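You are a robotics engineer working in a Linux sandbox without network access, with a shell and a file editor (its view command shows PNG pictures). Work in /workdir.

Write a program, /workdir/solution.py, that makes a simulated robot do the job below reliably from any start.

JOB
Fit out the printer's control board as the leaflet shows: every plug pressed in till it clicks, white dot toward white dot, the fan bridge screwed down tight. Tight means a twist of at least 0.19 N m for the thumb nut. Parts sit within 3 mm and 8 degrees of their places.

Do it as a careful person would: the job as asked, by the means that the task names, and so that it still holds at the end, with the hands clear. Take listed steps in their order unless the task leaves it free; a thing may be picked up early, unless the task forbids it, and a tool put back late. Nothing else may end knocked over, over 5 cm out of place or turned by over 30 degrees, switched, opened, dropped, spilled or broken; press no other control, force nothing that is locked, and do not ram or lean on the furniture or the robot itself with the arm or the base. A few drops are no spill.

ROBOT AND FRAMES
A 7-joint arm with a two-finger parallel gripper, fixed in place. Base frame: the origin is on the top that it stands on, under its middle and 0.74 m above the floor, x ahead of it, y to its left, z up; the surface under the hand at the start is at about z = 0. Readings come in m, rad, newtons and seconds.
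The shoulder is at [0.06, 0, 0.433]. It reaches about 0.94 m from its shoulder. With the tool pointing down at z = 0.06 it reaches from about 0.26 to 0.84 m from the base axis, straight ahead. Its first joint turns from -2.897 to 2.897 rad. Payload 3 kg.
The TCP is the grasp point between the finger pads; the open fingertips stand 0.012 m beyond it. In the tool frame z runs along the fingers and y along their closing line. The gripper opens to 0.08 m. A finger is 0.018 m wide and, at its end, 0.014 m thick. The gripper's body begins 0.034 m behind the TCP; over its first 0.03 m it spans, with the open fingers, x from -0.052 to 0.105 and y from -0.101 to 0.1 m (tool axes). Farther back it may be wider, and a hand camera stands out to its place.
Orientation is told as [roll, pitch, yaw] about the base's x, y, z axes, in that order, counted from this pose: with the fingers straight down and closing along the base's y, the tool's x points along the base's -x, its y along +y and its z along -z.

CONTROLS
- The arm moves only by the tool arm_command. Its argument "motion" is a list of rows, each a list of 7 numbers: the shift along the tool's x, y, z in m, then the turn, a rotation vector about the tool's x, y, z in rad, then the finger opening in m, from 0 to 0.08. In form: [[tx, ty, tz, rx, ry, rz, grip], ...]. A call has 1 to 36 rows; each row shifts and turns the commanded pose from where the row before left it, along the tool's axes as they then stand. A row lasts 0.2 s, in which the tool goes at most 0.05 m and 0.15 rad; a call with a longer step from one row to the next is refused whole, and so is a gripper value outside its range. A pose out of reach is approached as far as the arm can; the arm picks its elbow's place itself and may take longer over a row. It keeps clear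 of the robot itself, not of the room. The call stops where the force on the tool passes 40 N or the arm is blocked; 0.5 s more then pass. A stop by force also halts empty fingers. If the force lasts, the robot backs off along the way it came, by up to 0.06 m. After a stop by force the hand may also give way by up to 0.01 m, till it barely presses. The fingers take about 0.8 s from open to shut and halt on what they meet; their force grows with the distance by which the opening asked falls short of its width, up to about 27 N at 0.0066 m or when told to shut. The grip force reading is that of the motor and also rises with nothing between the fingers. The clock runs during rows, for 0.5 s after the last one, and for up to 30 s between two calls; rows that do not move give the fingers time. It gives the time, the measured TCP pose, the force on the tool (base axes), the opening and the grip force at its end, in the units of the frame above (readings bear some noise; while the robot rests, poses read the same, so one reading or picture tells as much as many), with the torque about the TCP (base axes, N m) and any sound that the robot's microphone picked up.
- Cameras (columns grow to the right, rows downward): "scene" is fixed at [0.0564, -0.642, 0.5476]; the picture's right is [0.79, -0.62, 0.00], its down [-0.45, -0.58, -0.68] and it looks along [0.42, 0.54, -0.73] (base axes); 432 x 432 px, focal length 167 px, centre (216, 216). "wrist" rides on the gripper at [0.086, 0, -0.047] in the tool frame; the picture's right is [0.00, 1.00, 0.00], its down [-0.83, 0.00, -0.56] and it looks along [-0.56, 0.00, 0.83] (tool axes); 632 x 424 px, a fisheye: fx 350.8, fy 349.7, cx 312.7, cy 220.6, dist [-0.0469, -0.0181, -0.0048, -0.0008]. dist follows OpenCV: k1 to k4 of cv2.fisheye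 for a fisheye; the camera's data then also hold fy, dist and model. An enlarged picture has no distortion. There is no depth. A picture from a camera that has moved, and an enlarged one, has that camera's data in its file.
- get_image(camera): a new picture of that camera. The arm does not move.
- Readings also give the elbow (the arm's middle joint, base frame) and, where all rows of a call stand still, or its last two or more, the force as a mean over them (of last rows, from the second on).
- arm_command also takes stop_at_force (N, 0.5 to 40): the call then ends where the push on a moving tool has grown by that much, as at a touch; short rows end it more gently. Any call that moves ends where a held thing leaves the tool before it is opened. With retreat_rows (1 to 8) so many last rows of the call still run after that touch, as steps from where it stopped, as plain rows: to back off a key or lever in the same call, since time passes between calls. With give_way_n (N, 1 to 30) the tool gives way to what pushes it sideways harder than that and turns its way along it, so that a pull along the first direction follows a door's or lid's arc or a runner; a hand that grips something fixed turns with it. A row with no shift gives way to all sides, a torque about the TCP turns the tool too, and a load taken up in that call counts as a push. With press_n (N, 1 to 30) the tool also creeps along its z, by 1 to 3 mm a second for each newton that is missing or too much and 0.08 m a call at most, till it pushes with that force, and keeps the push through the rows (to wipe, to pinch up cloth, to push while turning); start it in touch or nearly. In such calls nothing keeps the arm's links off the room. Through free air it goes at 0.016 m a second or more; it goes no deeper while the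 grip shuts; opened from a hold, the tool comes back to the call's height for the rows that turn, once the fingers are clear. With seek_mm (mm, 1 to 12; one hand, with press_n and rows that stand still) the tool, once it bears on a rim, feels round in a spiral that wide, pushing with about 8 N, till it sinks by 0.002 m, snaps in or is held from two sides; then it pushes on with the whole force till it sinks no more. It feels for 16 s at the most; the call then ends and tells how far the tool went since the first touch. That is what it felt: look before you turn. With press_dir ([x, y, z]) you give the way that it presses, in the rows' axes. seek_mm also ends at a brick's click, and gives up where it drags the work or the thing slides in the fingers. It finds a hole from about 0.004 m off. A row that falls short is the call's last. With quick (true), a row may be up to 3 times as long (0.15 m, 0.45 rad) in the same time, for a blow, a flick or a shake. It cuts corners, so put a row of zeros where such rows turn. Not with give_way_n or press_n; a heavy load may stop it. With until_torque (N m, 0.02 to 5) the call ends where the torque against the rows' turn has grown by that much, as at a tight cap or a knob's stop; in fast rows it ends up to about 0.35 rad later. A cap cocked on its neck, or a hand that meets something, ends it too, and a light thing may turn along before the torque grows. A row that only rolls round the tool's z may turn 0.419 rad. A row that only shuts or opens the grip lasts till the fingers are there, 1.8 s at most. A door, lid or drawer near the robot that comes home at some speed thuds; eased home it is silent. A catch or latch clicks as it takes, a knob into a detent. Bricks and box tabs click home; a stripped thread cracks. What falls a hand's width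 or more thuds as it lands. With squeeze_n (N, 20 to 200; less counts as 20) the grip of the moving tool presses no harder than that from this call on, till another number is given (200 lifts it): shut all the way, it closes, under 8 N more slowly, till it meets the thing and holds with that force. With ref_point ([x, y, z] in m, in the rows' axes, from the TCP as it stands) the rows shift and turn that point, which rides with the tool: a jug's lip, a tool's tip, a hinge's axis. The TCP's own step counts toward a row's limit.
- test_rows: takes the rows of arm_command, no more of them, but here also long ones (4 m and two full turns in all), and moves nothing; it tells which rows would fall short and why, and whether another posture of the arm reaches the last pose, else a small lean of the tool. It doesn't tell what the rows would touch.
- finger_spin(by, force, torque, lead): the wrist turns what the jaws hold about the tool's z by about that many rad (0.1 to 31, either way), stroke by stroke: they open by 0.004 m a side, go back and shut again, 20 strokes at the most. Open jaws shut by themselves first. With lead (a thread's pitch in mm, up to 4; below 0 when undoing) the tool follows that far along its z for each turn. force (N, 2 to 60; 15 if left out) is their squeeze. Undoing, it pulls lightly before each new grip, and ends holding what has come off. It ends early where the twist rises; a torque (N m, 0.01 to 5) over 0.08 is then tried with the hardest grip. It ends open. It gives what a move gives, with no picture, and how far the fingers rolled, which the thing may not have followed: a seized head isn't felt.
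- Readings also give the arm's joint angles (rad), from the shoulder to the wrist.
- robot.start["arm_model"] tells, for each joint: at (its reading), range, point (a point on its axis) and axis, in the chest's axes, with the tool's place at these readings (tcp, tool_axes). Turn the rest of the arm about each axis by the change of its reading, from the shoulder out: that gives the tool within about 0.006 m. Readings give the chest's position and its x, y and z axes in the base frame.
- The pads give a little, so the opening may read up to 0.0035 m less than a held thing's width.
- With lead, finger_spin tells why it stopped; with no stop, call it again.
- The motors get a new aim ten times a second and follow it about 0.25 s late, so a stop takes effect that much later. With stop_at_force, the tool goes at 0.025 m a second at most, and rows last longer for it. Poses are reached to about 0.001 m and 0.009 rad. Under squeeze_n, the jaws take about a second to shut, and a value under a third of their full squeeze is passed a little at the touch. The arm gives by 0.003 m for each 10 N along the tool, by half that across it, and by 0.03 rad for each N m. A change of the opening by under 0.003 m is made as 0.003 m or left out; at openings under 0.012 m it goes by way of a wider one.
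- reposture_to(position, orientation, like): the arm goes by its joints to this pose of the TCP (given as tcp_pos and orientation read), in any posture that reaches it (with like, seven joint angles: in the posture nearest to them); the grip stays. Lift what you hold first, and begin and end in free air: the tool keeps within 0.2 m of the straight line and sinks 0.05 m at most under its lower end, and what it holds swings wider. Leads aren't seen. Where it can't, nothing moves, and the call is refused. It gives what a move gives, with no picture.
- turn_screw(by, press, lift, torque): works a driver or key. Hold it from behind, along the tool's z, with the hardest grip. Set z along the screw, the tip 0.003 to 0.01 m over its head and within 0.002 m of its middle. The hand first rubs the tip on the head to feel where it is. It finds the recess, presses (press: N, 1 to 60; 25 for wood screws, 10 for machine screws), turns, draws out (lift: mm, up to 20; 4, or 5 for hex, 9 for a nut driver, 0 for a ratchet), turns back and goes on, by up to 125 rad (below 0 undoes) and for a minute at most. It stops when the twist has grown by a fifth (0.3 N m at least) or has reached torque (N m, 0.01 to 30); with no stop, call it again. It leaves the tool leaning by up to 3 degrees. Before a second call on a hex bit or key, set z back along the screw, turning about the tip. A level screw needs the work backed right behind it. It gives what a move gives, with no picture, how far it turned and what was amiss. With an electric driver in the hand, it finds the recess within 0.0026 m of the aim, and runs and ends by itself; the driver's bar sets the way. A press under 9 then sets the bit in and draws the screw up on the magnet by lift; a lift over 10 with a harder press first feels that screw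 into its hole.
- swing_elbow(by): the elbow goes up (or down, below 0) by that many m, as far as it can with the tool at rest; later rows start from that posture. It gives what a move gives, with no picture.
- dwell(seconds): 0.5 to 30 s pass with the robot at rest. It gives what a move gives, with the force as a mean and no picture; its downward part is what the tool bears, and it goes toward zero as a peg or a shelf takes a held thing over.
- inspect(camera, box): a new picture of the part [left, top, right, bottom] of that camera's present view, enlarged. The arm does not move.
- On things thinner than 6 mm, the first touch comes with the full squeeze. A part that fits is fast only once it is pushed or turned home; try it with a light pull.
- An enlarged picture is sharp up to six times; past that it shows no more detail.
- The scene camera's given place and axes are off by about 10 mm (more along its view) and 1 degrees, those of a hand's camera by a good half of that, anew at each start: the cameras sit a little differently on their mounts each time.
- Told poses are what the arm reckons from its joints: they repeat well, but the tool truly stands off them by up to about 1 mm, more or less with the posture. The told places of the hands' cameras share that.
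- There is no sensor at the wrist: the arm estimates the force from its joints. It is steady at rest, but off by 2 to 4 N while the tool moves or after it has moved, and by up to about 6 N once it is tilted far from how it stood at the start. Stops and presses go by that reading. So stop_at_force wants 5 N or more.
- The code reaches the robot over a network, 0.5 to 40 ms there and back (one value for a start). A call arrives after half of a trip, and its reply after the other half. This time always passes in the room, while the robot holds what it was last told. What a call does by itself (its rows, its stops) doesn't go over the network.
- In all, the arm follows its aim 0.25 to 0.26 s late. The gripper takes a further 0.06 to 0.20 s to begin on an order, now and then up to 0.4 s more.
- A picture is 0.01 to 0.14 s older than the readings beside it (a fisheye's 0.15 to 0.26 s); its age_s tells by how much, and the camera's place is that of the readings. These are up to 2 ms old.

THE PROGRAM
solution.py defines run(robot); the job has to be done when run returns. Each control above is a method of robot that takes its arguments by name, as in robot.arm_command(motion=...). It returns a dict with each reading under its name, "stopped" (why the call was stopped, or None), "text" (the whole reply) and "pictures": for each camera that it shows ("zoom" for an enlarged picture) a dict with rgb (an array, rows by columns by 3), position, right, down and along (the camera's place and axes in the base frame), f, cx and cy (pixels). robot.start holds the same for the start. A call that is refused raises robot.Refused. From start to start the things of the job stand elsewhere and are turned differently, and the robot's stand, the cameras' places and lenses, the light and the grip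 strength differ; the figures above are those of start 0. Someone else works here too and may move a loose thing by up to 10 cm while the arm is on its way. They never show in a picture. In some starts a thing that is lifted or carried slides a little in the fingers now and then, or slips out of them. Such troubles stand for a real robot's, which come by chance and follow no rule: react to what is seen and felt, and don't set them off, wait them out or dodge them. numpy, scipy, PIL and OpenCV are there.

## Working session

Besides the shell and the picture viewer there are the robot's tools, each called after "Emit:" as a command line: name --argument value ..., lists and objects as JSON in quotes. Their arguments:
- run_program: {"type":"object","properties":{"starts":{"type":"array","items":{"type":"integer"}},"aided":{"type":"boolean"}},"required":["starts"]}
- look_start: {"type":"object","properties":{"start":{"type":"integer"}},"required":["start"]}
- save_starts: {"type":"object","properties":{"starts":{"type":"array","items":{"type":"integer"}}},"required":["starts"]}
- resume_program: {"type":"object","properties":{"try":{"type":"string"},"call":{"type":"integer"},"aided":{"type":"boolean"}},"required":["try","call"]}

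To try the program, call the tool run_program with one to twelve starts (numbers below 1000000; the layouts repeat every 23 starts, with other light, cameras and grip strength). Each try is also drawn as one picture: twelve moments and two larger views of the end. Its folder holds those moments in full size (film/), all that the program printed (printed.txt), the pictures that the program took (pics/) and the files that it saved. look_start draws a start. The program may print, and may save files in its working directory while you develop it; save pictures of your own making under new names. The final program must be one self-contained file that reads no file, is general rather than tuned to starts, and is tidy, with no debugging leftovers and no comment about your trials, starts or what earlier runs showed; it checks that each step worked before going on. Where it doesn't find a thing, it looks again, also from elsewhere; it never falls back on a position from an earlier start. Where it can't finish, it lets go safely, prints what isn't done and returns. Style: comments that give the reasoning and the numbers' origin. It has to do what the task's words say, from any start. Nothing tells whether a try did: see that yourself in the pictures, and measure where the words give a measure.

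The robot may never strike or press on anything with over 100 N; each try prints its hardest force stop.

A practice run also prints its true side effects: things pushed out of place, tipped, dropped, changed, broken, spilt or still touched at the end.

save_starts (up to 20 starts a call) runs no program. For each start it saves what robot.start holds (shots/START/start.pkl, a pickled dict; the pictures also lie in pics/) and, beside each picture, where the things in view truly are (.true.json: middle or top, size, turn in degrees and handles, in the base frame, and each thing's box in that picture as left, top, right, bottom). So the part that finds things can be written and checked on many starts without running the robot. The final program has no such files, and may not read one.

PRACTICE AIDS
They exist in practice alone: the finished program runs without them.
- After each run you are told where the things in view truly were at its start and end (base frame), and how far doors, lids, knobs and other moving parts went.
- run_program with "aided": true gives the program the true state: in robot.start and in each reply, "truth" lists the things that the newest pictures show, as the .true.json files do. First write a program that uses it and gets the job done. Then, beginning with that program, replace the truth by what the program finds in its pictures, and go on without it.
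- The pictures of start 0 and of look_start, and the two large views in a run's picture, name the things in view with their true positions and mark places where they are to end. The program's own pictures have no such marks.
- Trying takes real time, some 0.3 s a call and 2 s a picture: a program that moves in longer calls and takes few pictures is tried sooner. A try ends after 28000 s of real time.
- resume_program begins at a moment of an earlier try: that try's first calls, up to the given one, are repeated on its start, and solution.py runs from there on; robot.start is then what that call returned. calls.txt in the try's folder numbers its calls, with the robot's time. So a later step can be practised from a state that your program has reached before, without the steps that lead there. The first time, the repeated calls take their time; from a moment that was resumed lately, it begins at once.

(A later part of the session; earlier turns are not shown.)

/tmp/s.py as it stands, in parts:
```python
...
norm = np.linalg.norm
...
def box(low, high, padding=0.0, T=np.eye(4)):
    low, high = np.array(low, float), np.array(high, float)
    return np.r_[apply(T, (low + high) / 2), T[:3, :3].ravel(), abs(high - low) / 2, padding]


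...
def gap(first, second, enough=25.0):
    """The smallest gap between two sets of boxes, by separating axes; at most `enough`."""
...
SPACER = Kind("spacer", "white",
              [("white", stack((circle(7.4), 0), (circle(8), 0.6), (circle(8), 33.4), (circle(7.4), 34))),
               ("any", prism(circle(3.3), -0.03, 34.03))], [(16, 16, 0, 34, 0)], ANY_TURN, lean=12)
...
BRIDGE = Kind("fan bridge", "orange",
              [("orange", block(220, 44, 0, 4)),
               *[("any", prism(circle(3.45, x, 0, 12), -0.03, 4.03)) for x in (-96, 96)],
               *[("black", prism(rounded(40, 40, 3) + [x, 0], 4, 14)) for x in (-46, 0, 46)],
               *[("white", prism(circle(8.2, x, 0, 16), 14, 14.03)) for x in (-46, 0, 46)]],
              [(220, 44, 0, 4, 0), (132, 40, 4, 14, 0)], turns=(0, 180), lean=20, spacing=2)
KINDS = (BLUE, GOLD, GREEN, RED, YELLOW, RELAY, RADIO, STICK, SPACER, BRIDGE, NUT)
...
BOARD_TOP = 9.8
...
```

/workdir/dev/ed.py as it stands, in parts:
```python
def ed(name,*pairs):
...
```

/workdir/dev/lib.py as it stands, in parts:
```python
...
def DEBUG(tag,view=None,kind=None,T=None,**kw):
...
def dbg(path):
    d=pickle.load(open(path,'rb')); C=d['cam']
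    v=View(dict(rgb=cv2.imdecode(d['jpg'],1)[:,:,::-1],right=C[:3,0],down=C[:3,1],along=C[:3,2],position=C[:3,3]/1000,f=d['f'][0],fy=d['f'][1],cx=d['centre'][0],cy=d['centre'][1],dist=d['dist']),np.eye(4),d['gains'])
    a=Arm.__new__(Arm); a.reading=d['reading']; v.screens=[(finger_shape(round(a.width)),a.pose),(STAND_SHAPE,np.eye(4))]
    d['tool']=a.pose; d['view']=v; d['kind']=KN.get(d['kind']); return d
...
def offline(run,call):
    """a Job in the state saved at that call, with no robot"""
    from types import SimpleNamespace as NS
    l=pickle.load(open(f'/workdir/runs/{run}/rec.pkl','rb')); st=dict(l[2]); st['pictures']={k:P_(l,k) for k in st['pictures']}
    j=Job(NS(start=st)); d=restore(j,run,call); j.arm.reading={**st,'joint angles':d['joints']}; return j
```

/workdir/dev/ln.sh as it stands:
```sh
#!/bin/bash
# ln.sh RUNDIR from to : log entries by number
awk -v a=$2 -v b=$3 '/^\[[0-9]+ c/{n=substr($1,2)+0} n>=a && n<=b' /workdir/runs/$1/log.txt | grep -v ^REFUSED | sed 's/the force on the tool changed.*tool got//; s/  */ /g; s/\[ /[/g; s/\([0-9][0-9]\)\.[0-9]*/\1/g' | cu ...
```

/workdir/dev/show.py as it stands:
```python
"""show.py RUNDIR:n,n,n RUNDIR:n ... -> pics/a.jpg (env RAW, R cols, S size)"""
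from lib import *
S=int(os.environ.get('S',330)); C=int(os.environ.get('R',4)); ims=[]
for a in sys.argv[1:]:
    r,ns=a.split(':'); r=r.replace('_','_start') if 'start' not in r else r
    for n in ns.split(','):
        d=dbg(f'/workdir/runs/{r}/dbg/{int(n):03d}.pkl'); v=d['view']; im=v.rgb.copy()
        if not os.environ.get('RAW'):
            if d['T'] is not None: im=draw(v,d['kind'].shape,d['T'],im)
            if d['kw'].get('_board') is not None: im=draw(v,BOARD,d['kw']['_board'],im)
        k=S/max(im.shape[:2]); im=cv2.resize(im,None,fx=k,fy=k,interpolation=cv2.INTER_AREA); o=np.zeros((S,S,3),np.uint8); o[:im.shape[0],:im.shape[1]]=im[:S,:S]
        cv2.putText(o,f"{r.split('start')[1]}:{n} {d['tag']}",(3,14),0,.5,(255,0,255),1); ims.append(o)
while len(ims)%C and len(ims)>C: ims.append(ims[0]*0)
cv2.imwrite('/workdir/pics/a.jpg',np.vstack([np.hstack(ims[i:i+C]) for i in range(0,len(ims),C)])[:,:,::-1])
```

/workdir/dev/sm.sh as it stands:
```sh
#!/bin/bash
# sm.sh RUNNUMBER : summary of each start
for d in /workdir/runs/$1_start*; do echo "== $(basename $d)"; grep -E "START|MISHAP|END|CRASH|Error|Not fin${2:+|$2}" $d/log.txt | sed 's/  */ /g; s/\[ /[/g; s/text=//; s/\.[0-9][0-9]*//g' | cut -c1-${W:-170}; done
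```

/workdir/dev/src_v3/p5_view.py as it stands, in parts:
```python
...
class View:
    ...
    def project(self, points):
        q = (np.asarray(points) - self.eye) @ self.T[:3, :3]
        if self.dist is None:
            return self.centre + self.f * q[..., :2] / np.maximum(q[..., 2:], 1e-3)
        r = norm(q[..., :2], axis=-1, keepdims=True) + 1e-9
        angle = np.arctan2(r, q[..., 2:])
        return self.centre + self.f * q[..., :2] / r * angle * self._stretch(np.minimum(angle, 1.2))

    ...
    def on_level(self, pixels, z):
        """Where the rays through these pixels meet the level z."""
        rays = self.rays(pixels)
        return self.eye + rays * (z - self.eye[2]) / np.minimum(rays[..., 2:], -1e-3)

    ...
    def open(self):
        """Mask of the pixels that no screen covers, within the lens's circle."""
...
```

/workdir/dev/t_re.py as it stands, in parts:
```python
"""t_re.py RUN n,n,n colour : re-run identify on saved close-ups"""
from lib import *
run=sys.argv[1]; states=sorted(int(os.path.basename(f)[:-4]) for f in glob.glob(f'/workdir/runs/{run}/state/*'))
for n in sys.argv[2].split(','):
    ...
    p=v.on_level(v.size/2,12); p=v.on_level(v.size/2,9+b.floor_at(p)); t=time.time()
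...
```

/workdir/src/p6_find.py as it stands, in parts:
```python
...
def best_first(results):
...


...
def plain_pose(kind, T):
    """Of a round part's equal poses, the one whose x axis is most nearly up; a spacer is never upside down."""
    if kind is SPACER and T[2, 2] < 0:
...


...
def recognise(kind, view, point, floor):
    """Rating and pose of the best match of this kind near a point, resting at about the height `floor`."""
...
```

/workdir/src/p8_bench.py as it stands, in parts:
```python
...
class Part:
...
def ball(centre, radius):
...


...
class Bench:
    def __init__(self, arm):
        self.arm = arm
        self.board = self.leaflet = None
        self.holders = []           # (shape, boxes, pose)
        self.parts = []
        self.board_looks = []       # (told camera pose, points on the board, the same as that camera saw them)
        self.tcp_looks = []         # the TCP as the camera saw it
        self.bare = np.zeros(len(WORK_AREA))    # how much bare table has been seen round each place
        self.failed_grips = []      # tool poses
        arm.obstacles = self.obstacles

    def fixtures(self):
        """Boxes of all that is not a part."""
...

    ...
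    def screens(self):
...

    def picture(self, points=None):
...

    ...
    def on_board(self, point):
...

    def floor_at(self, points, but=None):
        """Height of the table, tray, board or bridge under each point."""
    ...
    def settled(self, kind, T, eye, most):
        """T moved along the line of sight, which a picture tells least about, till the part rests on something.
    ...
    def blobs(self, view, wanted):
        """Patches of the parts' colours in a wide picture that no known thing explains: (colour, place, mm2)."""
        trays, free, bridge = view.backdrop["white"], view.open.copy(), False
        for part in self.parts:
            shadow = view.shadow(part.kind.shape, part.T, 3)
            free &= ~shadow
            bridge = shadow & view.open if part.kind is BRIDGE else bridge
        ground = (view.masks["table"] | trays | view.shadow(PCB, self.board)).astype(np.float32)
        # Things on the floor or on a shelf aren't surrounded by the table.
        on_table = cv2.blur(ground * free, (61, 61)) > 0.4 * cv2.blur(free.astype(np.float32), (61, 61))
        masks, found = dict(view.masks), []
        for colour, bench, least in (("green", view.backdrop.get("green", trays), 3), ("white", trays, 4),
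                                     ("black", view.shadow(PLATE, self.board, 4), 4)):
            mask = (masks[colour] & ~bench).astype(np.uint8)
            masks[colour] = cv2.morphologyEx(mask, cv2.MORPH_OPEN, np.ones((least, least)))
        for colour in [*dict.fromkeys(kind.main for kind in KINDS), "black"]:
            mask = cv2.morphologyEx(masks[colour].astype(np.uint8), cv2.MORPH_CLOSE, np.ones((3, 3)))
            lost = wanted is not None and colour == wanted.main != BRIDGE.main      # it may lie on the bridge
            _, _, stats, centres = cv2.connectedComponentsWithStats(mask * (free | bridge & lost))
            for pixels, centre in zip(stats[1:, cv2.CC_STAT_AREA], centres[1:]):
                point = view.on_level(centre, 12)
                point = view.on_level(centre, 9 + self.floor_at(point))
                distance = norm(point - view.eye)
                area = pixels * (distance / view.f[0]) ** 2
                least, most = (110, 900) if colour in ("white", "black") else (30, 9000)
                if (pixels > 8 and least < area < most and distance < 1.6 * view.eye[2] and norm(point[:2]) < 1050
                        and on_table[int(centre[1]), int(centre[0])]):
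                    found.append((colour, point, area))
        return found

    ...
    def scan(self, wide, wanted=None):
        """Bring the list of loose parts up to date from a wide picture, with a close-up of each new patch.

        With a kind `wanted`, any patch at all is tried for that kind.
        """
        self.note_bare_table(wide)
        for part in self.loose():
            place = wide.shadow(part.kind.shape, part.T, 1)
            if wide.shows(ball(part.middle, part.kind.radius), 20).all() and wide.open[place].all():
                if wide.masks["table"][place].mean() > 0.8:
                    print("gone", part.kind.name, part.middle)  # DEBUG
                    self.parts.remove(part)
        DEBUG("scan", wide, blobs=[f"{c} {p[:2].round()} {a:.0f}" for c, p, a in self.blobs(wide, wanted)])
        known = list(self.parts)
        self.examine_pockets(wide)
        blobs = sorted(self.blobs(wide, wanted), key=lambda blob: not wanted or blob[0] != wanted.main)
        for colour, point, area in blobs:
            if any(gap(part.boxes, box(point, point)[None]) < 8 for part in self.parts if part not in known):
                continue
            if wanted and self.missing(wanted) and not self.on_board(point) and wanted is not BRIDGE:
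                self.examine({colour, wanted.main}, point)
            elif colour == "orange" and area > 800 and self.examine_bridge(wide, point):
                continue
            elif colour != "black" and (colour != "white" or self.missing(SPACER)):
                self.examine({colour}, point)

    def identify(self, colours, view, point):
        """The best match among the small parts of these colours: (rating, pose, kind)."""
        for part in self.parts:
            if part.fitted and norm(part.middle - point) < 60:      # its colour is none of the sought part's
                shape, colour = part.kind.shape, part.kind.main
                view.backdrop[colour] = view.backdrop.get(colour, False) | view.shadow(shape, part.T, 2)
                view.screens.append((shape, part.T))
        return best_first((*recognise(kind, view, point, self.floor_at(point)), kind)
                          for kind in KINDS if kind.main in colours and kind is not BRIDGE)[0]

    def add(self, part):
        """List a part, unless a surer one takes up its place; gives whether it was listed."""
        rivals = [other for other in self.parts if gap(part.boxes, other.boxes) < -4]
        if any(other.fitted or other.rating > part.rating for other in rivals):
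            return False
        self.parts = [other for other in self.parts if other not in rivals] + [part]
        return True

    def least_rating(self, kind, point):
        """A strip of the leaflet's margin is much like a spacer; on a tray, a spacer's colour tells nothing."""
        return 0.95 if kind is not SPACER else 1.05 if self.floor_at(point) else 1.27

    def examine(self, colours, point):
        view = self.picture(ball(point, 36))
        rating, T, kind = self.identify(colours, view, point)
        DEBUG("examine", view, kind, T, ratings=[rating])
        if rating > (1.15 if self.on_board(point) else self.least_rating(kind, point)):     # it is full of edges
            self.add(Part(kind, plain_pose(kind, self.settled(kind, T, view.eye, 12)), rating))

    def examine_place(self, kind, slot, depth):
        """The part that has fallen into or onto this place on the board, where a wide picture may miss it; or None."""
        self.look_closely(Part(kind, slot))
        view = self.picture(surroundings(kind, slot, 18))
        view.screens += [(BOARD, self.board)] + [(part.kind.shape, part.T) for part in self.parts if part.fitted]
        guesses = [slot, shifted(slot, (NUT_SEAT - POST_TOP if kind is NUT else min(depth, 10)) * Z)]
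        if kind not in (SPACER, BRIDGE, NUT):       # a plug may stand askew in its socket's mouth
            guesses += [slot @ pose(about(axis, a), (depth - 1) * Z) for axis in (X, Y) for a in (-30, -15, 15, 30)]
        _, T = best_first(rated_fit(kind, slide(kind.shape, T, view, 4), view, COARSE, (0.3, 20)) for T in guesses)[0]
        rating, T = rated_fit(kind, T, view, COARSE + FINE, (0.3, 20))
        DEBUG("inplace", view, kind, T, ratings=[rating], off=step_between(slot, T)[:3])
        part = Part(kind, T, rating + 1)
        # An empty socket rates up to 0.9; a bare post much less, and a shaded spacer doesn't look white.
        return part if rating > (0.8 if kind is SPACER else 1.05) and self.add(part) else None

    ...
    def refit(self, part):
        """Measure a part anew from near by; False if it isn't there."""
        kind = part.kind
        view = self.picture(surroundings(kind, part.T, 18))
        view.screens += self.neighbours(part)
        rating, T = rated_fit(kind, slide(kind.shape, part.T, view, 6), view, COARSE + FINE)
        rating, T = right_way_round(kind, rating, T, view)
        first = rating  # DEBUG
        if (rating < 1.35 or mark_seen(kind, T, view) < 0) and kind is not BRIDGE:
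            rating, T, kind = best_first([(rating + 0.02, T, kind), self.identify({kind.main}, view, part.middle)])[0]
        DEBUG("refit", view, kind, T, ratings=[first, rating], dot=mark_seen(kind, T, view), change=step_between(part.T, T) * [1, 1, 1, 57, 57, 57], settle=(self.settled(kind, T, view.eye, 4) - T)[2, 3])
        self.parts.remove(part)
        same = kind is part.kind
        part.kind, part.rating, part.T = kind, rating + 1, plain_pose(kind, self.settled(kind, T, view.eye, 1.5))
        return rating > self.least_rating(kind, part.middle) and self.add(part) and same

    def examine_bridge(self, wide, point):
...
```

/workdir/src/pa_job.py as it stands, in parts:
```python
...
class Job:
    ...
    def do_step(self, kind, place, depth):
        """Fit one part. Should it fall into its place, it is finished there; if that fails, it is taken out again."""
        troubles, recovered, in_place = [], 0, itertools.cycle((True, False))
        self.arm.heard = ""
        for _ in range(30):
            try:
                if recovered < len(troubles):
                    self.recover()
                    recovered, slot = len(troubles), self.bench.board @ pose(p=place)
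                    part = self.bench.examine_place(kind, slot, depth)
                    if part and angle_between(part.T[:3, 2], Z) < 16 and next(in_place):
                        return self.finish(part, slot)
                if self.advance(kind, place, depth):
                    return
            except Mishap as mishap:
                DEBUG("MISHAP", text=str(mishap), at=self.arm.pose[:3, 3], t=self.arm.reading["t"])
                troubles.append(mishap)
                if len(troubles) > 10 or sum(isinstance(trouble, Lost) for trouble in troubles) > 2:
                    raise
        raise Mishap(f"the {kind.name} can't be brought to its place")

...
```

```bash
cd /workdir && cp dev/final_v3.py solution.py; W=120 dev/sm.sh 053 FAILED | sed 's/; the commanded pose is now the measured one//; s/MISHAP //; s/ t=[0-9]*//'
```

```text
== 053_start126
[40 c53] START count=[4 1 3 1 1 2 1 1 2 1 2]
[120 c190] the held thing left the tool at=[423 79. 80]
[128 c208] the held thing left the tool at=[446. 45 86]
[229 c407] TEST green plug over board at=[491. -74 86]
[294 c541] TEST green plug over board at=[588 -130 86]
[341 c637] TEST red fuse over board at=[403. -134 85]
[366 c687] the red fuse didn't find its socket at=[499 -201 29]
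[505 c944] the firmware stick didn't find its socket at=[570 -271 44]
[555 c1050] TEST spacer over tray at=[672 -456 96]
[636 c1151] the spacer isn't where it was at=[285 -74 83]
[643 c1166] the fingers missed the spacer at=[311 34 26]
[648 c1175] the spacer isn't where it was at=[307 30 91]
[653 c1185] the spacer isn't where it was at=[277. 82. 89]
[720 c1265] the spacer isn't where it was at=[361 -0 88]
[725 c1273] the spacer isn't where it was at=[286 -75 83]
[730 c1284] the spacer isn't where it was at=[318 38 86]
[735 c1294] the spacer isn't where it was at=[248 -30 81]
[740 c1304] the spacer isn't where it was at=[277. 81 89]
[745 c1312] the spacer isn't where it was at=[224. 28 83]
[785 c1375] TEST spacer over bridge at=[381 -372 97. ]
FAILED STEP spacer TEST spacer over bridge
Not finished, as TEST spacer over bridge. Not fitted: spacer, fan bridge, thumb nut, thumb nut
END done 14 real 1312 cpu 164 calls 1383
== 053_start131
[34 c43] START count=[4 1 3 1 1 1 1 1 2 1 2]
[71 c104] the held thing left the tool at=[478 269 91. ]
[111 c185] TEST blue driver over board at=[571 141 91]
[195 c337] TEST green plug over board at=[411 53 86]
[302 c536] stopped in row 19: the held thing left the tool at=[409 30
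[380 c679] the held thing left the tool at=[388 -94 103]
[434 c783] TEST spacer over board at=[517 71 96]
[448 c804] stopped in row 5: the held thing left the tool at=[517 71 
[505 c910] TEST spacer over tray at=[382 -126 96]
[547 c986] the held thing left the tool at=[282 -326 296]
[616 c1116] the held thing left the tool at=[259 -237 99]
[622 c1125] the thumb nut isn't where it was at=[247 -229 80]
[634 c1151] TEST thumb nut over board at=[478 102 86]
[648 c1171] the thumb nut isn't where it was at=[633 91 82]
[665 c1192] the thumb nut isn't where it was at=[632 93 82]
[682 c1213] the thumb nut isn't where it was at=[634 92 83]
[699 c1234] the thumb nut isn't where it was at=[634 92. 83]
[716 c1255] the thumb nut isn't where it was at=[633 92 82]
[733 c1276] the thumb nut isn't where it was at=[634 92 83]
[749 c1296] the thumb nut isn't where it was at=[632 92 83. ]
[767 c1318] the thumb nut isn't where it was at=[632 92 82]
FAILED STEP thumb nut the thumb nut isn't where it was
Not finished, as the thumb nut isn't where it was. Not fitted: thumb nut
END done 17 real 1323 cpu 157 calls 1324
== 053_start137
[38 c50] START count=[4 1 3 1 1 1 1 1 2 1 2]
[196 c344] TEST green plug over board at=[471 165 87]
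[350 c632] TEST relay over board at=[600 229 88]
[384 c701] TEST wireless module over tray at=[824 84 103]
[457 c845] TEST spacer over board at=[532 182 97. ]
[520 c952] TEST spacer over tray at=[296 140 96]
[591 c1091] TEST thumb nut over board at=[562 158 85]
[602 c1107] the thumb nut isn't where it was at=[387 284 82]
[613 c1122] the thumb nut isn't where it was at=[386. 281 83]
[625 c1138] the thumb nut isn't where it was at=[387 279 83]
[638 c1155] the thumb nut isn't where it was at=[386. 281 82]
[649 c1170] the thumb nut isn't where it was at=[387 279 83]
[661 c1186] the thumb nut isn't where it was at=[387. 280. 83]
[675 c1204] the thumb nut isn't where it was at=[387. 278 83]
[686 c1219] the thumb nut isn't where it was at=[387 279 83]
[697 c1234] the thumb nut isn't where it was at=[386. 282 83]
[708 c1250] the thumb nut isn't where it was at=[397 271 111]
FAILED STEP thumb nut the thumb nut isn't where it was
Not finished, as the thumb nut isn't where it was. Not fitted: thumb nut
END done 17 real 1195 cpu 121 calls 1256
== 053_start142
[41 c56] START count=[4 1 3 1 1 1 1 1 2 1 2]
[117 c206] TEST blue driver over board at=[492 -214 92]
[126 c221] stopped in row 4: the held thing left the tool at=[384 -31
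[216 c385] TEST green plug over bridge at=[346 -170 87]
[246 c438] the green plug isn't where it was at=[495 -569 84]
[308 c548] TEST red fuse over board at=[466 -23 86]
[317 c562] the hand didn't get down to the red fuse at=[400 38 17]
[384 c692] TEST relay over board at=[571 -196 88]
[449 c804] TEST spacer over tray at=[691 -394 95]
[490 c858] the spacer isn't where it was at=[231 45 83]
[526 c915] TEST spacer over board at=[506 -45 97]
[603 c1060] the held thing left the tool at=[719 -360 85]
END done 18 real 1160 cpu 112 calls 1125
```

```bash
cd /workdir; for s in 126 131 137 142; do echo $s; W=200 dev/ln.sh 053_start$s 440 790 | grep -E "(examine spacer.*=\[1\.)|refit spacer" | sed 's/ dot=.*//; s/ spacer//; s/ratings=//; s/ c[0-9]*\]/]/' | awk '{printf "%s; ", $0} END{print ""}' | cut -c1-1100; done; W=200 dev/ln.sh 053_start131 634 648 | grep -E "thumb" | cut -c1-130;  W=200 dev/ln.sh 053_start137 591 602 | grep -E "thumb" | cut -c1-130
```

```text
126
[516] refit [515 -373 16] up [-0.01 0. -1. ] [1.71 1.71]; [518] refit [515 -374 16] up [0.01 0. 1. ] [1.69 1.69]; [520] refit [515 -374 16] up [0. -0. 1.] [1.64 1.64]; [550] refit [356 -186 16] up [0. -0. -1.] [1.71 1.71]; [552] refit [357 -187 16] up [-0.01 0. -1. ] [1.71 1.71]; [559] refit [432 -275 16] up [0. -0. 1.] [1.71 1.71]; [620] examine [267 69 22] up [-0.01 1. -0.1 ] [1.17]; [623] examine [253 -25 16 ] up [-0.02 1. 0.09] [1.02]; [624] examine [308 30 17] up [0.01 0.99 0.1 ] [1.06]; [627] examine [295 -66 14 ] up [0.04 0.99 0.09] [1.2]; [635] refit [299 -65 16 ] up [0.97 0.24 0.01] [0.66 0.68]; [640] refit [301 24 14] up [0.03 1. -0.05] [0.97 1.13]; [647] refit [312 23 9.1] up [-0. 1. -0.03] [0.67 0.9 ]; [652] refit [258 66 14] up [0.04 1. -0. ] [0.98 1.04]; [699] examine [209 16 8.6] up [0. 0.99 0.12]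 [1.14]; [704] examine [267 69 22] up [0.02 1. 0.1 ] [1.17]; [707] examine [253 -25 15] up [0.02 1. -0.1 ] [1.08]; [708] examine [309 29 17] up [-0. 0.99 0.1 ] [1.07]; [709] examine [309 31 17 ] up [0.02 0.99 -0.1 ] [1.]; [711] examine [295 -66 13] up [0.14 0.99 0.09] [1.22]; 
131
[442] examine [519 69 28] up [0. -0. 1.] [1.27]; [445] refit [519 70 28 ] up [-0. -0. 1.] [1.63 1.63]; [462] refit [302 20 16] up [-0. -0. 1.] [1.77 1.77]; [481] examine [524 102 20] up [0.7 -0.71 -0.05] [1.53]; [484] refit [523 103 19] up [-1. 0.08 -0.05] [1.69 1.69]; [489] refit [642 153 6.4] up [-0.02 1. -0. ] [0.61 1.74]; [491] refit [642 155 7.8] up [-1. 0.05 0. ] [1.44 1.44]; [493] refit [643 153 6.9] up [-1. -0.02 0. ] [1.65 1.65]; [500] refit [383 241 16] up [0.01 0. 1. ] [1.77 1.77]; [502] refit [383 241 16] up [0.01 -0. -1. ] [1.65 1.65]; [537] examine [462 -183 8.3] up [0.03 1. 0.01] [1.68]; [539] refit [462 -183 7.3] up [-1. 0.04 -0. ] [1.52 1.52]; [544] refit [306 -293 7.3] up [-1. 0.01 -0.01] [1.81 1.81]; [549] examine [189 -352 8.4] up [-0.01 1. -0. ] [1.7]; [552] refit [189 -352 7. ] up [1. -0.01 -0. ] [1.86 1.86]; [554] refit [189 -353 7.5] up [1. -0.02 0. ] [1.82 1.82]; [561] refit [293 -323 16] up [-0. 0. 1.] [1.79 1.79]; [563] refit [293 -324 16] up [0.01 -0. -1. ] [1.71 1.71]; 
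137
[454] refit [300 34 16] up [0. 0. -1.] [1.76 1.76]; [472] refit [759 -72 16] up [-0. 0. -1.] [1.73 1.73]; [474] refit [760 -72 16] up [-0. 0. -1.] [1.76 1.76]; [476] refit [760 -72 16] up [0.01 0. 1. ] [1.77 1.77]; [504] examine [503 198 19] up [0.03 1. 0. ] [1.64]; [506] refit [501 198 18] up [-1. -0. -0.] [1.59 1.59]; [513] refit [540 0.2 16] up [-0. 0. -1.] [1.73 1.73]; [515] refit [539 -1.1 16] up [0. 0. 1.] [1.71 1.71]; [517] refit [540 0.4 16] up [-0. 0. -1.] [1.73 1.73]; [522] examine [356 118 8.3] up [0.98 -0.21 -0.01] [1.68]; [525] refit [356 117 7.7] up [-1. -0.02 -0. ] [1.62 1.62]; [532] refit [500 -0.3 16] up [0. 0. 1.] [1.73 1.73]; 
142
[446] refit [242 -70 16] up [-0.01 -0. 1. ] [1.73 1.73]; [454] refit [625 -410 16] up [-0.01 0. 1. ] [1.74 1.74]; [487] examine [220 34 13] up [-0.17 0.99 -0.03] [1.06]; [489] refit [224 42 14] up [-0.02 1. 0.02] [0.93 1.05]; [512] examine [318 49 18] up [-0.06 0.98 -0.18] [1.01]; [519] examine [691 -394 23] up [0. 0.01 1. ] [1.14]; [521] refit [692 -396 22] up [0.01 0. 1. ] [1.17 1.19]; [523] refit [692 -396 22] up [-0.01 0. 1. ] [1.16 1.18]; [536] examine [566 -1.9 8. ] up [0.33 0.95 -0. ] [1.73]; [539] refit [566 -1.8 7.6] up [-1. -0.01 -0. ] [1.87 1.87]; [546] refit [549 -341 16] up [-0. 0. 1.] [1.78 1.78]; [548] refit [549 -341 16] up [0. -0. -1.] [1.77 1.77]; 
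[634 c1151] MISHAP text=TEST thumb nut over board at=[478 102 86] t=1711
[637 c1158] examine thumb nut [483 114 18] up [0.35 -0.24 0.91] ratings=[1.12]
[638 c1160] inplace thumb nut [452 -22 61] up [0.01 -0. 1. ] ratings=[0.25] off=[1.05 -0.78 0.16]
[640 c1163] examine thumb nut [482 113 19 ] up [0.3 -0.48 0.82] ratings=[1.21]
[644 c1168] examine thumb nut [490 104 19] up [0.28 -0.53 0.8 ] ratings=[1.31]
[645 c1169] examine thumb nut [626 94 16] up [0.92 -0.25 0.3 ] ratings=[1.07]
[646 c1169] plan thumb nut purpose=stand cost=6.78 lean=2 width=24 opening=40 tcp=[3.89 0. 15] up=[0.75 0. -0.66] d=[360 64]
[647 c1171] refit thumb nut [628 91 15] up [0.98 -0.04 0.18] ratings=[0.21 0.23] dot=0 change=[1.69 -2.76 0.1 4.98 5.46 -5.91] set
[648 c1171] MISHAP text=the thumb nut isn't where it was at=[633 91 82] t=1727
[591 c1091] MISHAP text=TEST thumb nut over board at=[562 158 85] t=1576
[594 c1098] inplace thumb nut [594 231 60] up [0.01 0.03 1. ] ratings=[0.13] off=[-2.58 -3.7 -1.38]
[599 c1105] examine thumb nut [390 274 16 ] up [0.81 -0.5 0.32] ratings=[1.05]
[600 c1105] plan thumb nut purpose=stand cost=7.16 lean=4 width=24 opening=40 tcp=[1.25 0. 18] up=[0.54 0. -0.84] d=[388 107]
[601 c1107] refit thumb nut [391 280 16] up [-0.96 -0.1 -0.26] ratings=[0.44 0.46] dot=0 change=[-1.33 19 4.31 174 28 -9.83] settl
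[602 c1107] MISHAP text=the thumb nut isn't where it was at=[387 284 82] t=1590
```

```bash
cd /workdir/dev && S=300 R=5 python show.py 053_126:620,627,640,699 053_142:519 053_142:521 053_131:637,644,645 053_137:599
```

```text
(no output)
```

View /workdir/pics/a.jpg

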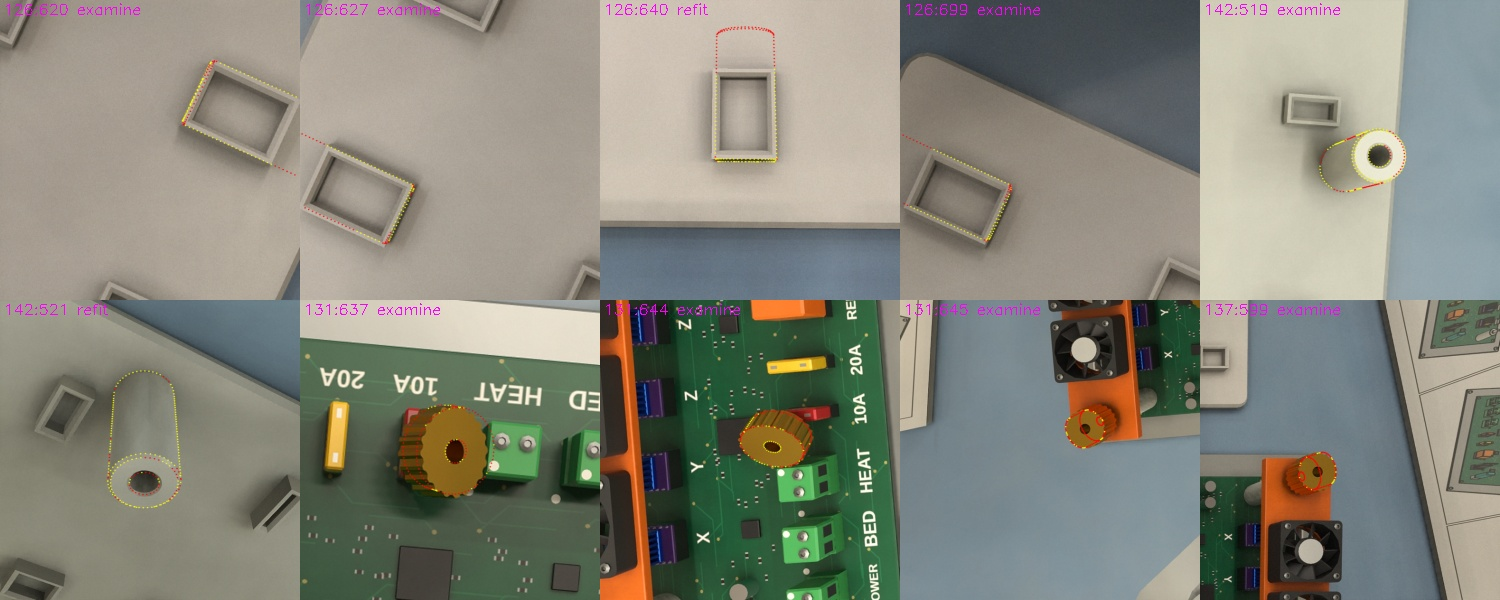

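```bash
cd /workdir/dev && ! grep -q "refuted" ../src/p8_bench.py && python - <<'EOF'
from ed import ed
ed('p8','''        trays, free, bridge = view.backdrop["white"], view.open.copy(), False
        for part in self.parts:
            shadow = view.shadow(part.kind.shape, part.T, 3)
            free &= ~shadow
            bridge = shadow & view.open if part.kind is BRIDGE else bridge
''','''        trays, free, bridge = view.backdrop["white"], view.open.copy(), False
        for part in sorted(self.parts, key=lambda part: part.kind is BRIDGE):
            shadow = view.shadow(part.kind.shape, part.T, 3) & free
            free &= ~shadow
            bridge = shadow if part.kind is BRIDGE else bridge
''',('    def identify(self','    def add(self'),'''    def identify(self, colours, view, point):
        """The best match among the small parts of these colours: (rating, pose, kind)."""
        places = [(point, self.floor_at(point))]
        for part in self.parts:
            if part.fitted and norm(part.middle - point) < 60:      # its colour is none of the sought part's
                shape, colour = part.kind.shape, part.kind.main
                view.backdrop[colour] = view.backdrop.get(colour, False) | view.shadow(shape, part.T, 2)
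                view.screens.append((shape, part.T))
        if places[0][1] == BOARD_TOP and colours != {"white"}:      # it may lie on top of the plugs
            places.append((view.on_level(view.project(point), PLUG_TOP + 9), PLUG_TOP))
        return best_first((*recognise(kind, view, *place), kind) for place in places
                          for kind in KINDS if kind.main in colours and kind is not BRIDGE)[0]

''',('    def least_rating(','    def examine_place('),'''    def least_rating(self, part):
        """A pocket or the leaflet's margin is much like a spacer; on a tray, a spacer's colour tells nothing."""
        foot = part.middle * [1, 1, 0] + 8 * Z
        if part.kind is not SPACER:
            return 0.95
        return 1.05 if self.floor_at(foot) and gap(box(foot, foot)[None], self.fixtures()) > 0 else 1.27

    def examine(self, colours, point):
        view = self.picture(ball(point, 36))
        rating, T, kind = self.identify(colours, view, point)
        DEBUG("examine", view, kind, T, ratings=[rating])
        if rating > (1.15 if self.on_board(point) else 0):      # the board is full of edges
            T = self.settled(kind, T, view.eye, 2 if self.on_board(point) else 12)
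            part = Part(kind, plain_pose(kind, T), rating)
            if rating > self.least_rating(part) + 0.15 * sum(norm(part.middle - spot) < 15 for spot in self.refuted):
                self.add(part)

''','''        self.parts.remove(part)
        same = kind is part.kind
''','''        self.parts.remove(part)
        same, spot = kind is part.kind, part.middle
''','''        return rating > self.least_rating(kind, part.middle) and self.add(part) and same
''','''        if rating > self.least_rating(part):
            return self.add(part) and same
        self.refuted.append(spot)
        return False
''','''        self.failed_grips = []      # tool poses
''','''        self.failed_grips = []      # tool poses
        self.refuted = []           # places where a close look showed no part; a sighting there needs more proof
''')
ed('pa','len(troubles) > 10 or','len(troubles) > 14 or')
EOF
sed -n '/def identify/,/def examine_place/p' ../src/p8_bench.py; grep -n -A7 "def project\|def on_level" ../src/p5_view.py
```

```text
    def identify(self, colours, view, point):
        """The best match among the small parts of these colours: (rating, pose, kind)."""
        places = [(point, self.floor_at(point))]
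        for part in self.parts:
            if part.fitted and norm(part.middle - point) < 60:      # its colour is none of the sought part's
                shape, colour = part.kind.shape, part.kind.main
                view.backdrop[colour] = view.backdrop.get(colour, False) | view.shadow(shape, part.T, 2)
                view.screens.append((shape, part.T))
        if places[0][1] == BOARD_TOP and colours != {"white"}:      # it may lie on top of the plugs
            places.append((view.on_level(view.project(point), PLUG_TOP + 9), PLUG_TOP))
        return best_first((*recognise(kind, view, *place), kind) for place in places
                          for kind in KINDS if kind.main in colours and kind is not BRIDGE)[0]

    def add(self, part):
        """List a part, unless a surer one takes up its place; gives whether it was listed."""
        rivals = [other for other in self.parts if gap(part.boxes, other.boxes) < -4]
        if any(other.fitted or other.rating > part.rating for other in rivals):
            return False
        self.parts = [other for other in self.parts if other not in rivals] + [part]
        return True

    def least_rating(self, part):
        """A pocket or the leaflet's margin is much like a spacer; on a tray, a spacer's colour tells nothing."""
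        foot = part.middle * [1, 1, 0] + 8 * Z
        if part.kind is not SPACER:
            return 0.95
        return 1.05 if self.floor_at(foot) and gap(box(foot, foot)[None], self.fixtures()) > 0 else 1.27

    def examine(self, colours, point):
        view = self.picture(ball(point, 36))
        rating, T, kind = self.identify(colours, view, point)
        DEBUG("examine", view, kind, T, ratings=[rating])
        if rating > (1.15 if self.on_board(point) else 0):      # the board is full of edges
            T = self.settled(kind, T, view.eye, 2 if self.on_board(point) else 12)
            part = Part(kind, plain_pose(kind, T), rating)
            if rating > self.least_rating(part) + 0.15 * sum(norm(part.middle - spot) < 15 for spot in self.refuted):
                self.add(part)

    def examine_place(self, kind, slot, depth):
30:    def project(self, points):
31-        q = (np.asarray(points) - self.eye) @ self.T[:3, :3]
32-        if self.dist is None:
33-            return self.centre + self.f * q[..., :2] / np.maximum(q[..., 2:], 1e-3)
34-        r = norm(q[..., :2], axis=-1, keepdims=True) + 1e-9
35-        angle = np.arctan2(r, q[..., 2:])
36-        return self.centre + self.f * q[..., :2] / r * angle * self._stretch(np.minimum(angle, 1.2))
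37-
--
48:    def on_level(self, pixels, z):
49-        """Where the rays through these pixels meet the level z."""
50-        rays = self.rays(pixels)
51-        return self.eye + rays * (z - self.eye[2]) / np.minimum(rays[..., 2:], -1e-3)
52-
53-    def shows(self, points, border=3):
54-        """Which points are inside the picture and not behind a screen."""
55-        u = self.project(points)
```

```bash
cd /workdir/dev && grep -n -A3 "^def gap" ../src/p3_coll.py; python - <<'EOF'
from ed import ed
ed('p8',('    def identify(self','    def add(self'),'''    def identify(self, colours, view, point):
        """The best match among the small parts of these colours: (rating, pose, kind)."""
        fitted = best_first((-gap(part.boxes, box(point, point)[None]), part) for part in self.parts if part.fitted)
        near, places = [part for closeness, part in fitted if closeness > -35], [(point, self.floor_at(point))]
        for part in near:       # their colours are none of the sought part's
            shape, colour = part.kind.shape, part.kind.main
            view.backdrop[colour] = view.backdrop.get(colour, False) | view.shadow(shape, part.T, 2)
            view.screens.append((shape, part.T))
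        if near:                # it may lie on top of the nearest
            top = near[0].T[2, 3] + near[0].kind.height
            places.append((view.on_level(view.project(point), top + 9), top))
        return best_first((*recognise(kind, view, *place), kind) for place in places
                          for kind in KINDS if kind.main in colours and kind is not BRIDGE)[0]

''')
EOF
python t_re.py 052_start129 133,168,181,611,630 blue; python t_re.py 053_start131 637,640,644 yellow;  python t_re.py 053_start131 442,481 white; python - <<'EOF'
from lib import *
for run,call,ns in (('053_start126',1050,(620,623,624,627,640,699,707)),('053_start142',804,(487,489,519,521))):
    b=offline(run,call).bench
    for n in ns:
        D=dbg(f'/workdir/runs/{run}/dbg/{n:03d}.pkl'); print(n,np.round(D['kw']['ratings'][-1],2),b.least_rating(Part(SPACER,b.settled(SPACER,D['T'],D['view'].eye,12))),end='; ')
EOF
```

```text
24:def gap(first, second, enough=25.0):
25-    """The smallest gap between two sets of boxes, by separating axes; at most `enough`."""
26-    A, B = first[:, 3:12].reshape(-1, 3, 3), second[:, 3:12].reshape(-1, 3, 3)
27-    A2, B2 = A * first[:, None, 12:15], B * second[:, None, 12:15]
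133 [545. 104.  19.] [0.45] -> 1.57 blue driver ([542.0, 96.0, 25.0], [0.89, 0.45, 0.07]) 1.6
168 [546. 103.  19.] [0.43] -> 1.34 blue driver ([542.0, 96.0, 25.0], [0.89, 0.45, 0.07]) 0.9
181 [543. 108.  19.] [0.6] -> 1.48 blue driver ([541.0, 95.0, 25.0], [0.89, 0.44, 0.07]) 0.9
611 [557. 113.  19.] [0.66] -> 1.39 blue driver ([540.0, 96.0, 25.0], [0.88, 0.48, 0.08]) 1.5
630 [518. 104.  19.] [0.57] -> 1.41 blue driver ([539.0, 95.0, 20.0], [0.88, 0.46, 0.1]) 1.5
637 [485. 115.  19.] [1.12] -> 1.33 thumb nut ([483.0, 109.0, 40.0], [0.18, 0.6, 0.78]) 2.7
640 [487. 115.  19.] [1.21] -> 1.34 thumb nut ([483.0, 110.0, 40.0], [0.52, 0.34, 0.78]) 1.9
644 [504.  99.  19.] [1.31] -> 1.38 thumb nut ([480.0, 111.0, 38.0], [0.41, 0.49, 0.77]) 1.9
442 [521.  70.  19.] [1.27] -> 1.27 spacer ([519.0, 69.0, 29.0], [0.0, -0.0, 1.0]) 1.4
481 [526. 103.  19.] [1.53] -> 1.53 spacer ([524.0, 103.0, 20.0], [-0.84, 0.54, -0.05]) 1.2
620 1.17 1.27; 623 1.02 1.27; 624 1.06 1.27; 627 1.2 1.27; 640 1.13 1.27; 699 1.14 1.27; 707 1.08 1.27; 487 1.06 1.27; 489 1.05 1.27; 519 1.14 1.05; 521 1.19 1.05; 
```

```bash
cd /workdir && sed -i 's/if closeness > -35\]/if closeness > -24]/' src/p8_bench.py && python dev/build.py final /tmp/s.py && python dev/lint.py /tmp/s.py && cd dev && python t_re.py 053_start131 637,644 yellow && python t_re.py 052_start129 133,168 blue; cd /workdir; cp dev/sol_drop2.py solution.py
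```

```text
2522 lines
unused {'run'}
score undefined {'tests', 'frame', 'views'}
by_edges undefined {'view', 'floor', 'point', 'kind'}
look_at unused {'camera'}
637 [485. 115.  19.] [1.12] -> 1.32 thumb nut ([483.0, 109.0, 40.0], [0.18, 0.6, 0.78]) 1.5
644 [504.  99.  19.] [1.31] -> 1.37 thumb nut ([480.0, 111.0, 38.0], [0.41, 0.49, 0.77]) 0.7
133 [545. 104.  19.] [0.45] -> 1.57 blue driver ([542.0, 96.0, 25.0], [0.89, 0.45, 0.07]) 1.6
168 [546. 103.  19.] [0.43] -> 1.34 blue driver ([542.0, 96.0, 25.0], [0.89, 0.45, 0.07]) 0.8
```

Emit:
run_program --starts '[126,131,137,145]' --aided true

```text
start 126: the program ran to its end; ended at 1665 s after 1291 calls; force stops 0; side effects: none; picture: runs/054_start126/film.png
truly, at the start (base frame, m): fan bridge middle [0.384, -0.385, 0.007], turned 123.0 degrees; white spacer middle [0.357, -0.189, 0.017], turned -88.0 degrees; white spacer middle [0.515, -0.376, 0.017], turned 102.0 degrees; blue motor driver middle [0.32, -0.103, 0.013], turned -46.0 degrees; blue motor driver middle [0.478, 0.109, 0.008], turned 166.0 degrees; blue motor driver middle [0.345, 0.148, 0.008], turned -154.0 degrees; blue motor driver middle [0.468, 0.017, 0.008], turned 104.0 degrees; gold motor driver middle [0.457, -0.276, 0.008], turned 36.0 degrees; green terminal plug middle [0.567, -0.369, 0.008], turned 131.0 degrees; green terminal plug middle [0.662, -0.224, 0.012], turned -167.0 degrees; green terminal plug middle [0.735, -0.314, 0.008], turned -121.0 degrees; red fuse middle [0.537, -0.503, 0.003], turned -18.0 degrees; yellow fuse middle [0.781, -0.334, 0.003], turned 38.0 degrees; orange relay middle [0.651, -0.158, 0.011], turned 69.0 degrees; wireless module middle [0.78, -0.45, 0.026], turned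 -42.0 degrees; teal firmware stick middle [0.714, -0.485, 0.027], turned -42.0 degrees
truly, at the end (base frame, m): fan bridge middle [0.528, -0.177, 0.02], turned 138.0 degrees; white spacer middle [0.623, -0.219, 0.028], turned -123.0 degrees; white spacer middle [0.488, -0.084, 0.028], turned 164.0 degrees; blue motor driver middle [0.532, -0.129, 0.023], turned -45.0 degrees; blue motor driver middle [0.555, -0.152, 0.023], turned -45.0 degrees; blue motor driver middle [0.578, -0.175, 0.023], turned -45.0 degrees; blue motor driver middle [0.51, -0.107, 0.023], turned -45.0 degrees; gold motor driver middle [0.6, -0.197, 0.023], turned -45.0 degrees; green terminal plug middle [0.474, -0.177, 0.022], turned -45.0 degrees; green terminal plug middle [0.437, -0.14, 0.022], turned -45.0 degrees; green terminal plug middle [0.455, -0.158, 0.022], turned -45.0 degrees; red fuse middle [0.493, -0.196, 0.022], turned -44.0 degrees; yellow fuse middle [0.51, -0.212, 0.022], turned -44.0 degrees; orange relay middle [0.529, -0.232, 0.023], turned -45.0 degrees; wireless module middle [0.55, -0.253, 0.031], turned -45.0 degrees; teal firmware stick middle [0.569, -0.272, 0.032], turned 135.0 degrees

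start 131: the program ran to its end; ended at 2117 s after 1635 calls; force stops 1, the hardest at 46 N; side effects: none; picture: runs/054_start131/film.png
truly, at the start (base frame, m): fan bridge middle [0.426, 0.192, 0.007], turned -132.0 degrees; white spacer middle [0.52, 0.344, 0.017], turned -34.0 degrees; white spacer middle [0.302, 0.021, 0.017], turned 132.0 degrees; blue motor driver middle [0.431, 0.397, 0.008], turned 128.0 degrees; blue motor driver middle [0.661, 0.282, 0.014], turned 121.0 degrees; blue motor driver middle [0.556, 0.281, 0.012], turned -152.0 degrees; blue motor driver middle [0.617, 0.216, 0.01], turned -144.0 degrees; gold motor driver middle [0.373, 0.269, 0.008], turned 154.0 degrees; green terminal plug middle [0.263, 0.134, 0.008], turned 39.0 degrees; green terminal plug middle [0.4, -0.06, 0.014], turned 79.0 degrees; red fuse middle [0.251, 0.062, 0.003], turned 173.0 degrees; yellow fuse middle [0.332, -0.149, 0.009], turned -62.0 degrees; orange relay middle [0.341, 0.303, 0.009], turned -73.0 degrees; wireless module middle [0.311, -0.199, 0.026], turned -135.0 degrees; teal firmware stick middle [0.279, -0.133, 0.027], turned -135.0 degrees; thumb nut middle [0.725, 0.038, 0.007], turned -124.0 degrees
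truly, at the end (base frame, m): fan bridge middle [0.538, 0.033, 0.037], turned -123.0 degrees; white spacer middle [0.451, -0.022, 0.028], turned 35.0 degrees; blue motor driver middle [0.52, 0.046, 0.023], turned -135.0 degrees; blue motor driver middle [0.719, 0.041, 0.022], turned -94.0 degrees; blue motor driver middle [0.542, 0.069, 0.023], turned -135.0 degrees; blue motor driver middle [0.565, 0.091, 0.023], turned -135.0 degrees; gold motor driver middle [0.474, 0.001, 0.023], turned -135.0 degrees; green terminal plug middle [0.513, 0.146, 0.022], turned -135.0 degrees; green terminal plug middle [0.495, 0.127, 0.022], turned -136.0 degrees; green terminal plug middle [0.532, 0.164, 0.022], turned -135.0 degrees; red fuse middle [0.475, 0.108, 0.021], turned -134.0 degrees; yellow fuse middle [0.46, 0.092, 0.021], turned -134.0 degrees; orange relay middle [0.44, 0.072, 0.023], turned -135.0 degrees; wireless module middle [0.418, 0.051, 0.031], turned -136.0 degrees; teal firmware stick middle [0.4, 0.033, 0.032], turned 45.0 degrees; thumb nut middle [0.692, 0.101, 0.007], turned 101.0 degrees

start 137: the program ran to its end; ended at 1726 s after 1194 calls; force stops 0; side effects: none; picture: runs/054_start137/film.png
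truly, at the start (base frame, m): fan bridge middle [0.5, 0.068, 0.007], turned 0.0 degrees; white spacer middle [0.299, 0.035, 0.017], turned 30.0 degrees; white spacer middle [0.76, -0.072, 0.017], turned 72.0 degrees; blue motor driver middle [0.42, 0.305, 0.008], turned 78.0 degrees; blue motor driver middle [0.364, -0.05, 0.008], turned -25.0 degrees; blue motor driver middle [0.301, -0.037, 0.008], turned 165.0 degrees; blue motor driver middle [0.311, 0.301, 0.008], turned 17.0 degrees; gold motor driver middle [0.382, 0.116, 0.012], turned -49.0 degrees; green terminal plug middle [0.883, 0.0, 0.008], turned -1.0 degrees; green terminal plug middle [0.778, 0.1, 0.014], turned -136.0 degrees; green terminal plug middle [0.712, 0.252, 0.008], turned -23.0 degrees; red fuse middle [0.6, 0.002, 0.003], turned 86.0 degrees; yellow fuse middle [0.586, 0.105, 0.005], turned -90.0 degrees; orange relay middle [0.538, 0.104, 0.011], turned -97.0 degrees; wireless module middle [0.822, 0.133, 0.026], turned 2.0 degrees; teal firmware stick middle [0.8, 0.062, 0.027], turned 2.0 degrees
truly, at the end (base frame, m): fan bridge middle [0.501, 0.235, 0.052], turned 0.0 degrees; blue motor driver middle [0.436, 0.235, 0.023], turned 0.0 degrees; blue motor driver middle [0.5, 0.235, 0.023], turned 0.0 degrees; green terminal plug middle [0.46, 0.16, 0.022], turned 0.0 degrees; green terminal plug middle [0.434, 0.16, 0.022], turned 0.0 degrees; green terminal plug middle [0.408, 0.16, 0.022], turned 1.0 degrees; red fuse middle [0.488, 0.16, 0.021], turned 0.0 degrees; yellow fuse middle [0.51, 0.16, 0.021], turned 0.0 degrees; orange relay middle [0.538, 0.16, 0.023], turned 0.0 degrees; wireless module middle [0.829, 0.084, 0.026], turned 0.0 degrees; teal firmware stick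 middle [0.595, 0.16, 0.032], turned 0.0 degrees; thumb nut middle [0.404, 0.235, 0.056], turned -119.0 degrees; thumb nut middle [0.596, 0.235, 0.056], turned 85.0 degrees; leaflet middle [0.407, 0.471, 0.133], turned 13.0 degrees; driver holder middle [0.24, 0.17, 0.006], turned 0.0 degrees; plug holder middle [0.755, 0.095, 0.006], turned 3.0 degrees

start 145: the program ran to its end; ended at 1782 s after 1128 calls; force stops 0; side effects: none; picture: runs/054_start145/film.png
truly, at the start (base frame, m): fan bridge middle [0.0, -0.4, 0.007], turned 2.0 degrees; white spacer middle [0.359, -0.192, 0.017], turned -14.0 degrees; white spacer middle [0.176, -0.657, 0.017], turned -147.0 degrees; blue motor driver middle [0.203, -0.256, 0.015], turned -142.0 degrees; blue motor driver middle [0.077, -0.236, 0.008], turned 103.0 degrees; blue motor driver middle [0.331, -0.285, 0.008], turned -165.0 degrees; blue motor driver middle [0.138, -0.259, 0.014], turned 99.0 degrees; gold motor driver middle [0.347, -0.374, 0.009], turned -32.0 degrees; green terminal plug middle [0.089, -0.763, 0.008], turned -166.0 degrees; red fuse middle [0.193, -0.618, 0.003], turned 179.0 degrees; yellow fuse middle [0.075, -0.601, 0.003], turned 36.0 degrees; orange relay middle [0.264, -0.213, 0.012], turned -3.0 degrees; wireless module middle [0.355, -0.774, 0.026], turned -81.0 degrees; teal firmware stick middle [0.282, -0.761, 0.027], turned -81.0 degrees; thumb nut middle [0.113, -0.329, 0.007], turned -153.0 degrees; thumb nut middle [-0.071, -0.694, 0.007], turned -59.0 degrees
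truly, at the end (base frame, m): fan bridge middle [0.285, -0.45, 0.052], turned 90.0 degrees; blue motor driver middle [0.285, -0.482, 0.023], turned -90.0 degrees; blue motor driver middle [0.285, -0.45, 0.023], turned -90.0 degrees; gold motor driver middle [0.285, -0.514, 0.023], turned -90.0 degrees; green terminal plug middle [0.21, -0.358, 0.022], turned -89.0 degrees; green terminal plug middle [0.21, -0.41, 0.022], turned -90.0 degrees; green terminal plug middle [0.21, -0.384, 0.022], turned -89.0 degrees; red fuse middle [0.21, -0.438, 0.022], turned -91.0 degrees; yellow fuse middle [0.21, -0.46, 0.022], turned 90.0 degrees; orange relay middle [0.21, -0.488, 0.023], turned -90.0 degrees; wireless module middle [0.21, -0.518, 0.031], turned -90.0 degrees; teal firmware stick middle [0.21, -0.544, 0.032], turned -90.0 degrees; thumb nut middle [0.285, -0.354, 0.056], turned 17.0 degrees; thumb nut middle [0.285, -0.546, 0.056], turned -83.0 degrees; leaflet middle [0.511, -0.333, 0.133], turned -85.0 degrees; plug holder middle [0.31, -0.71, 0.006], turned -81.0 degrees
```

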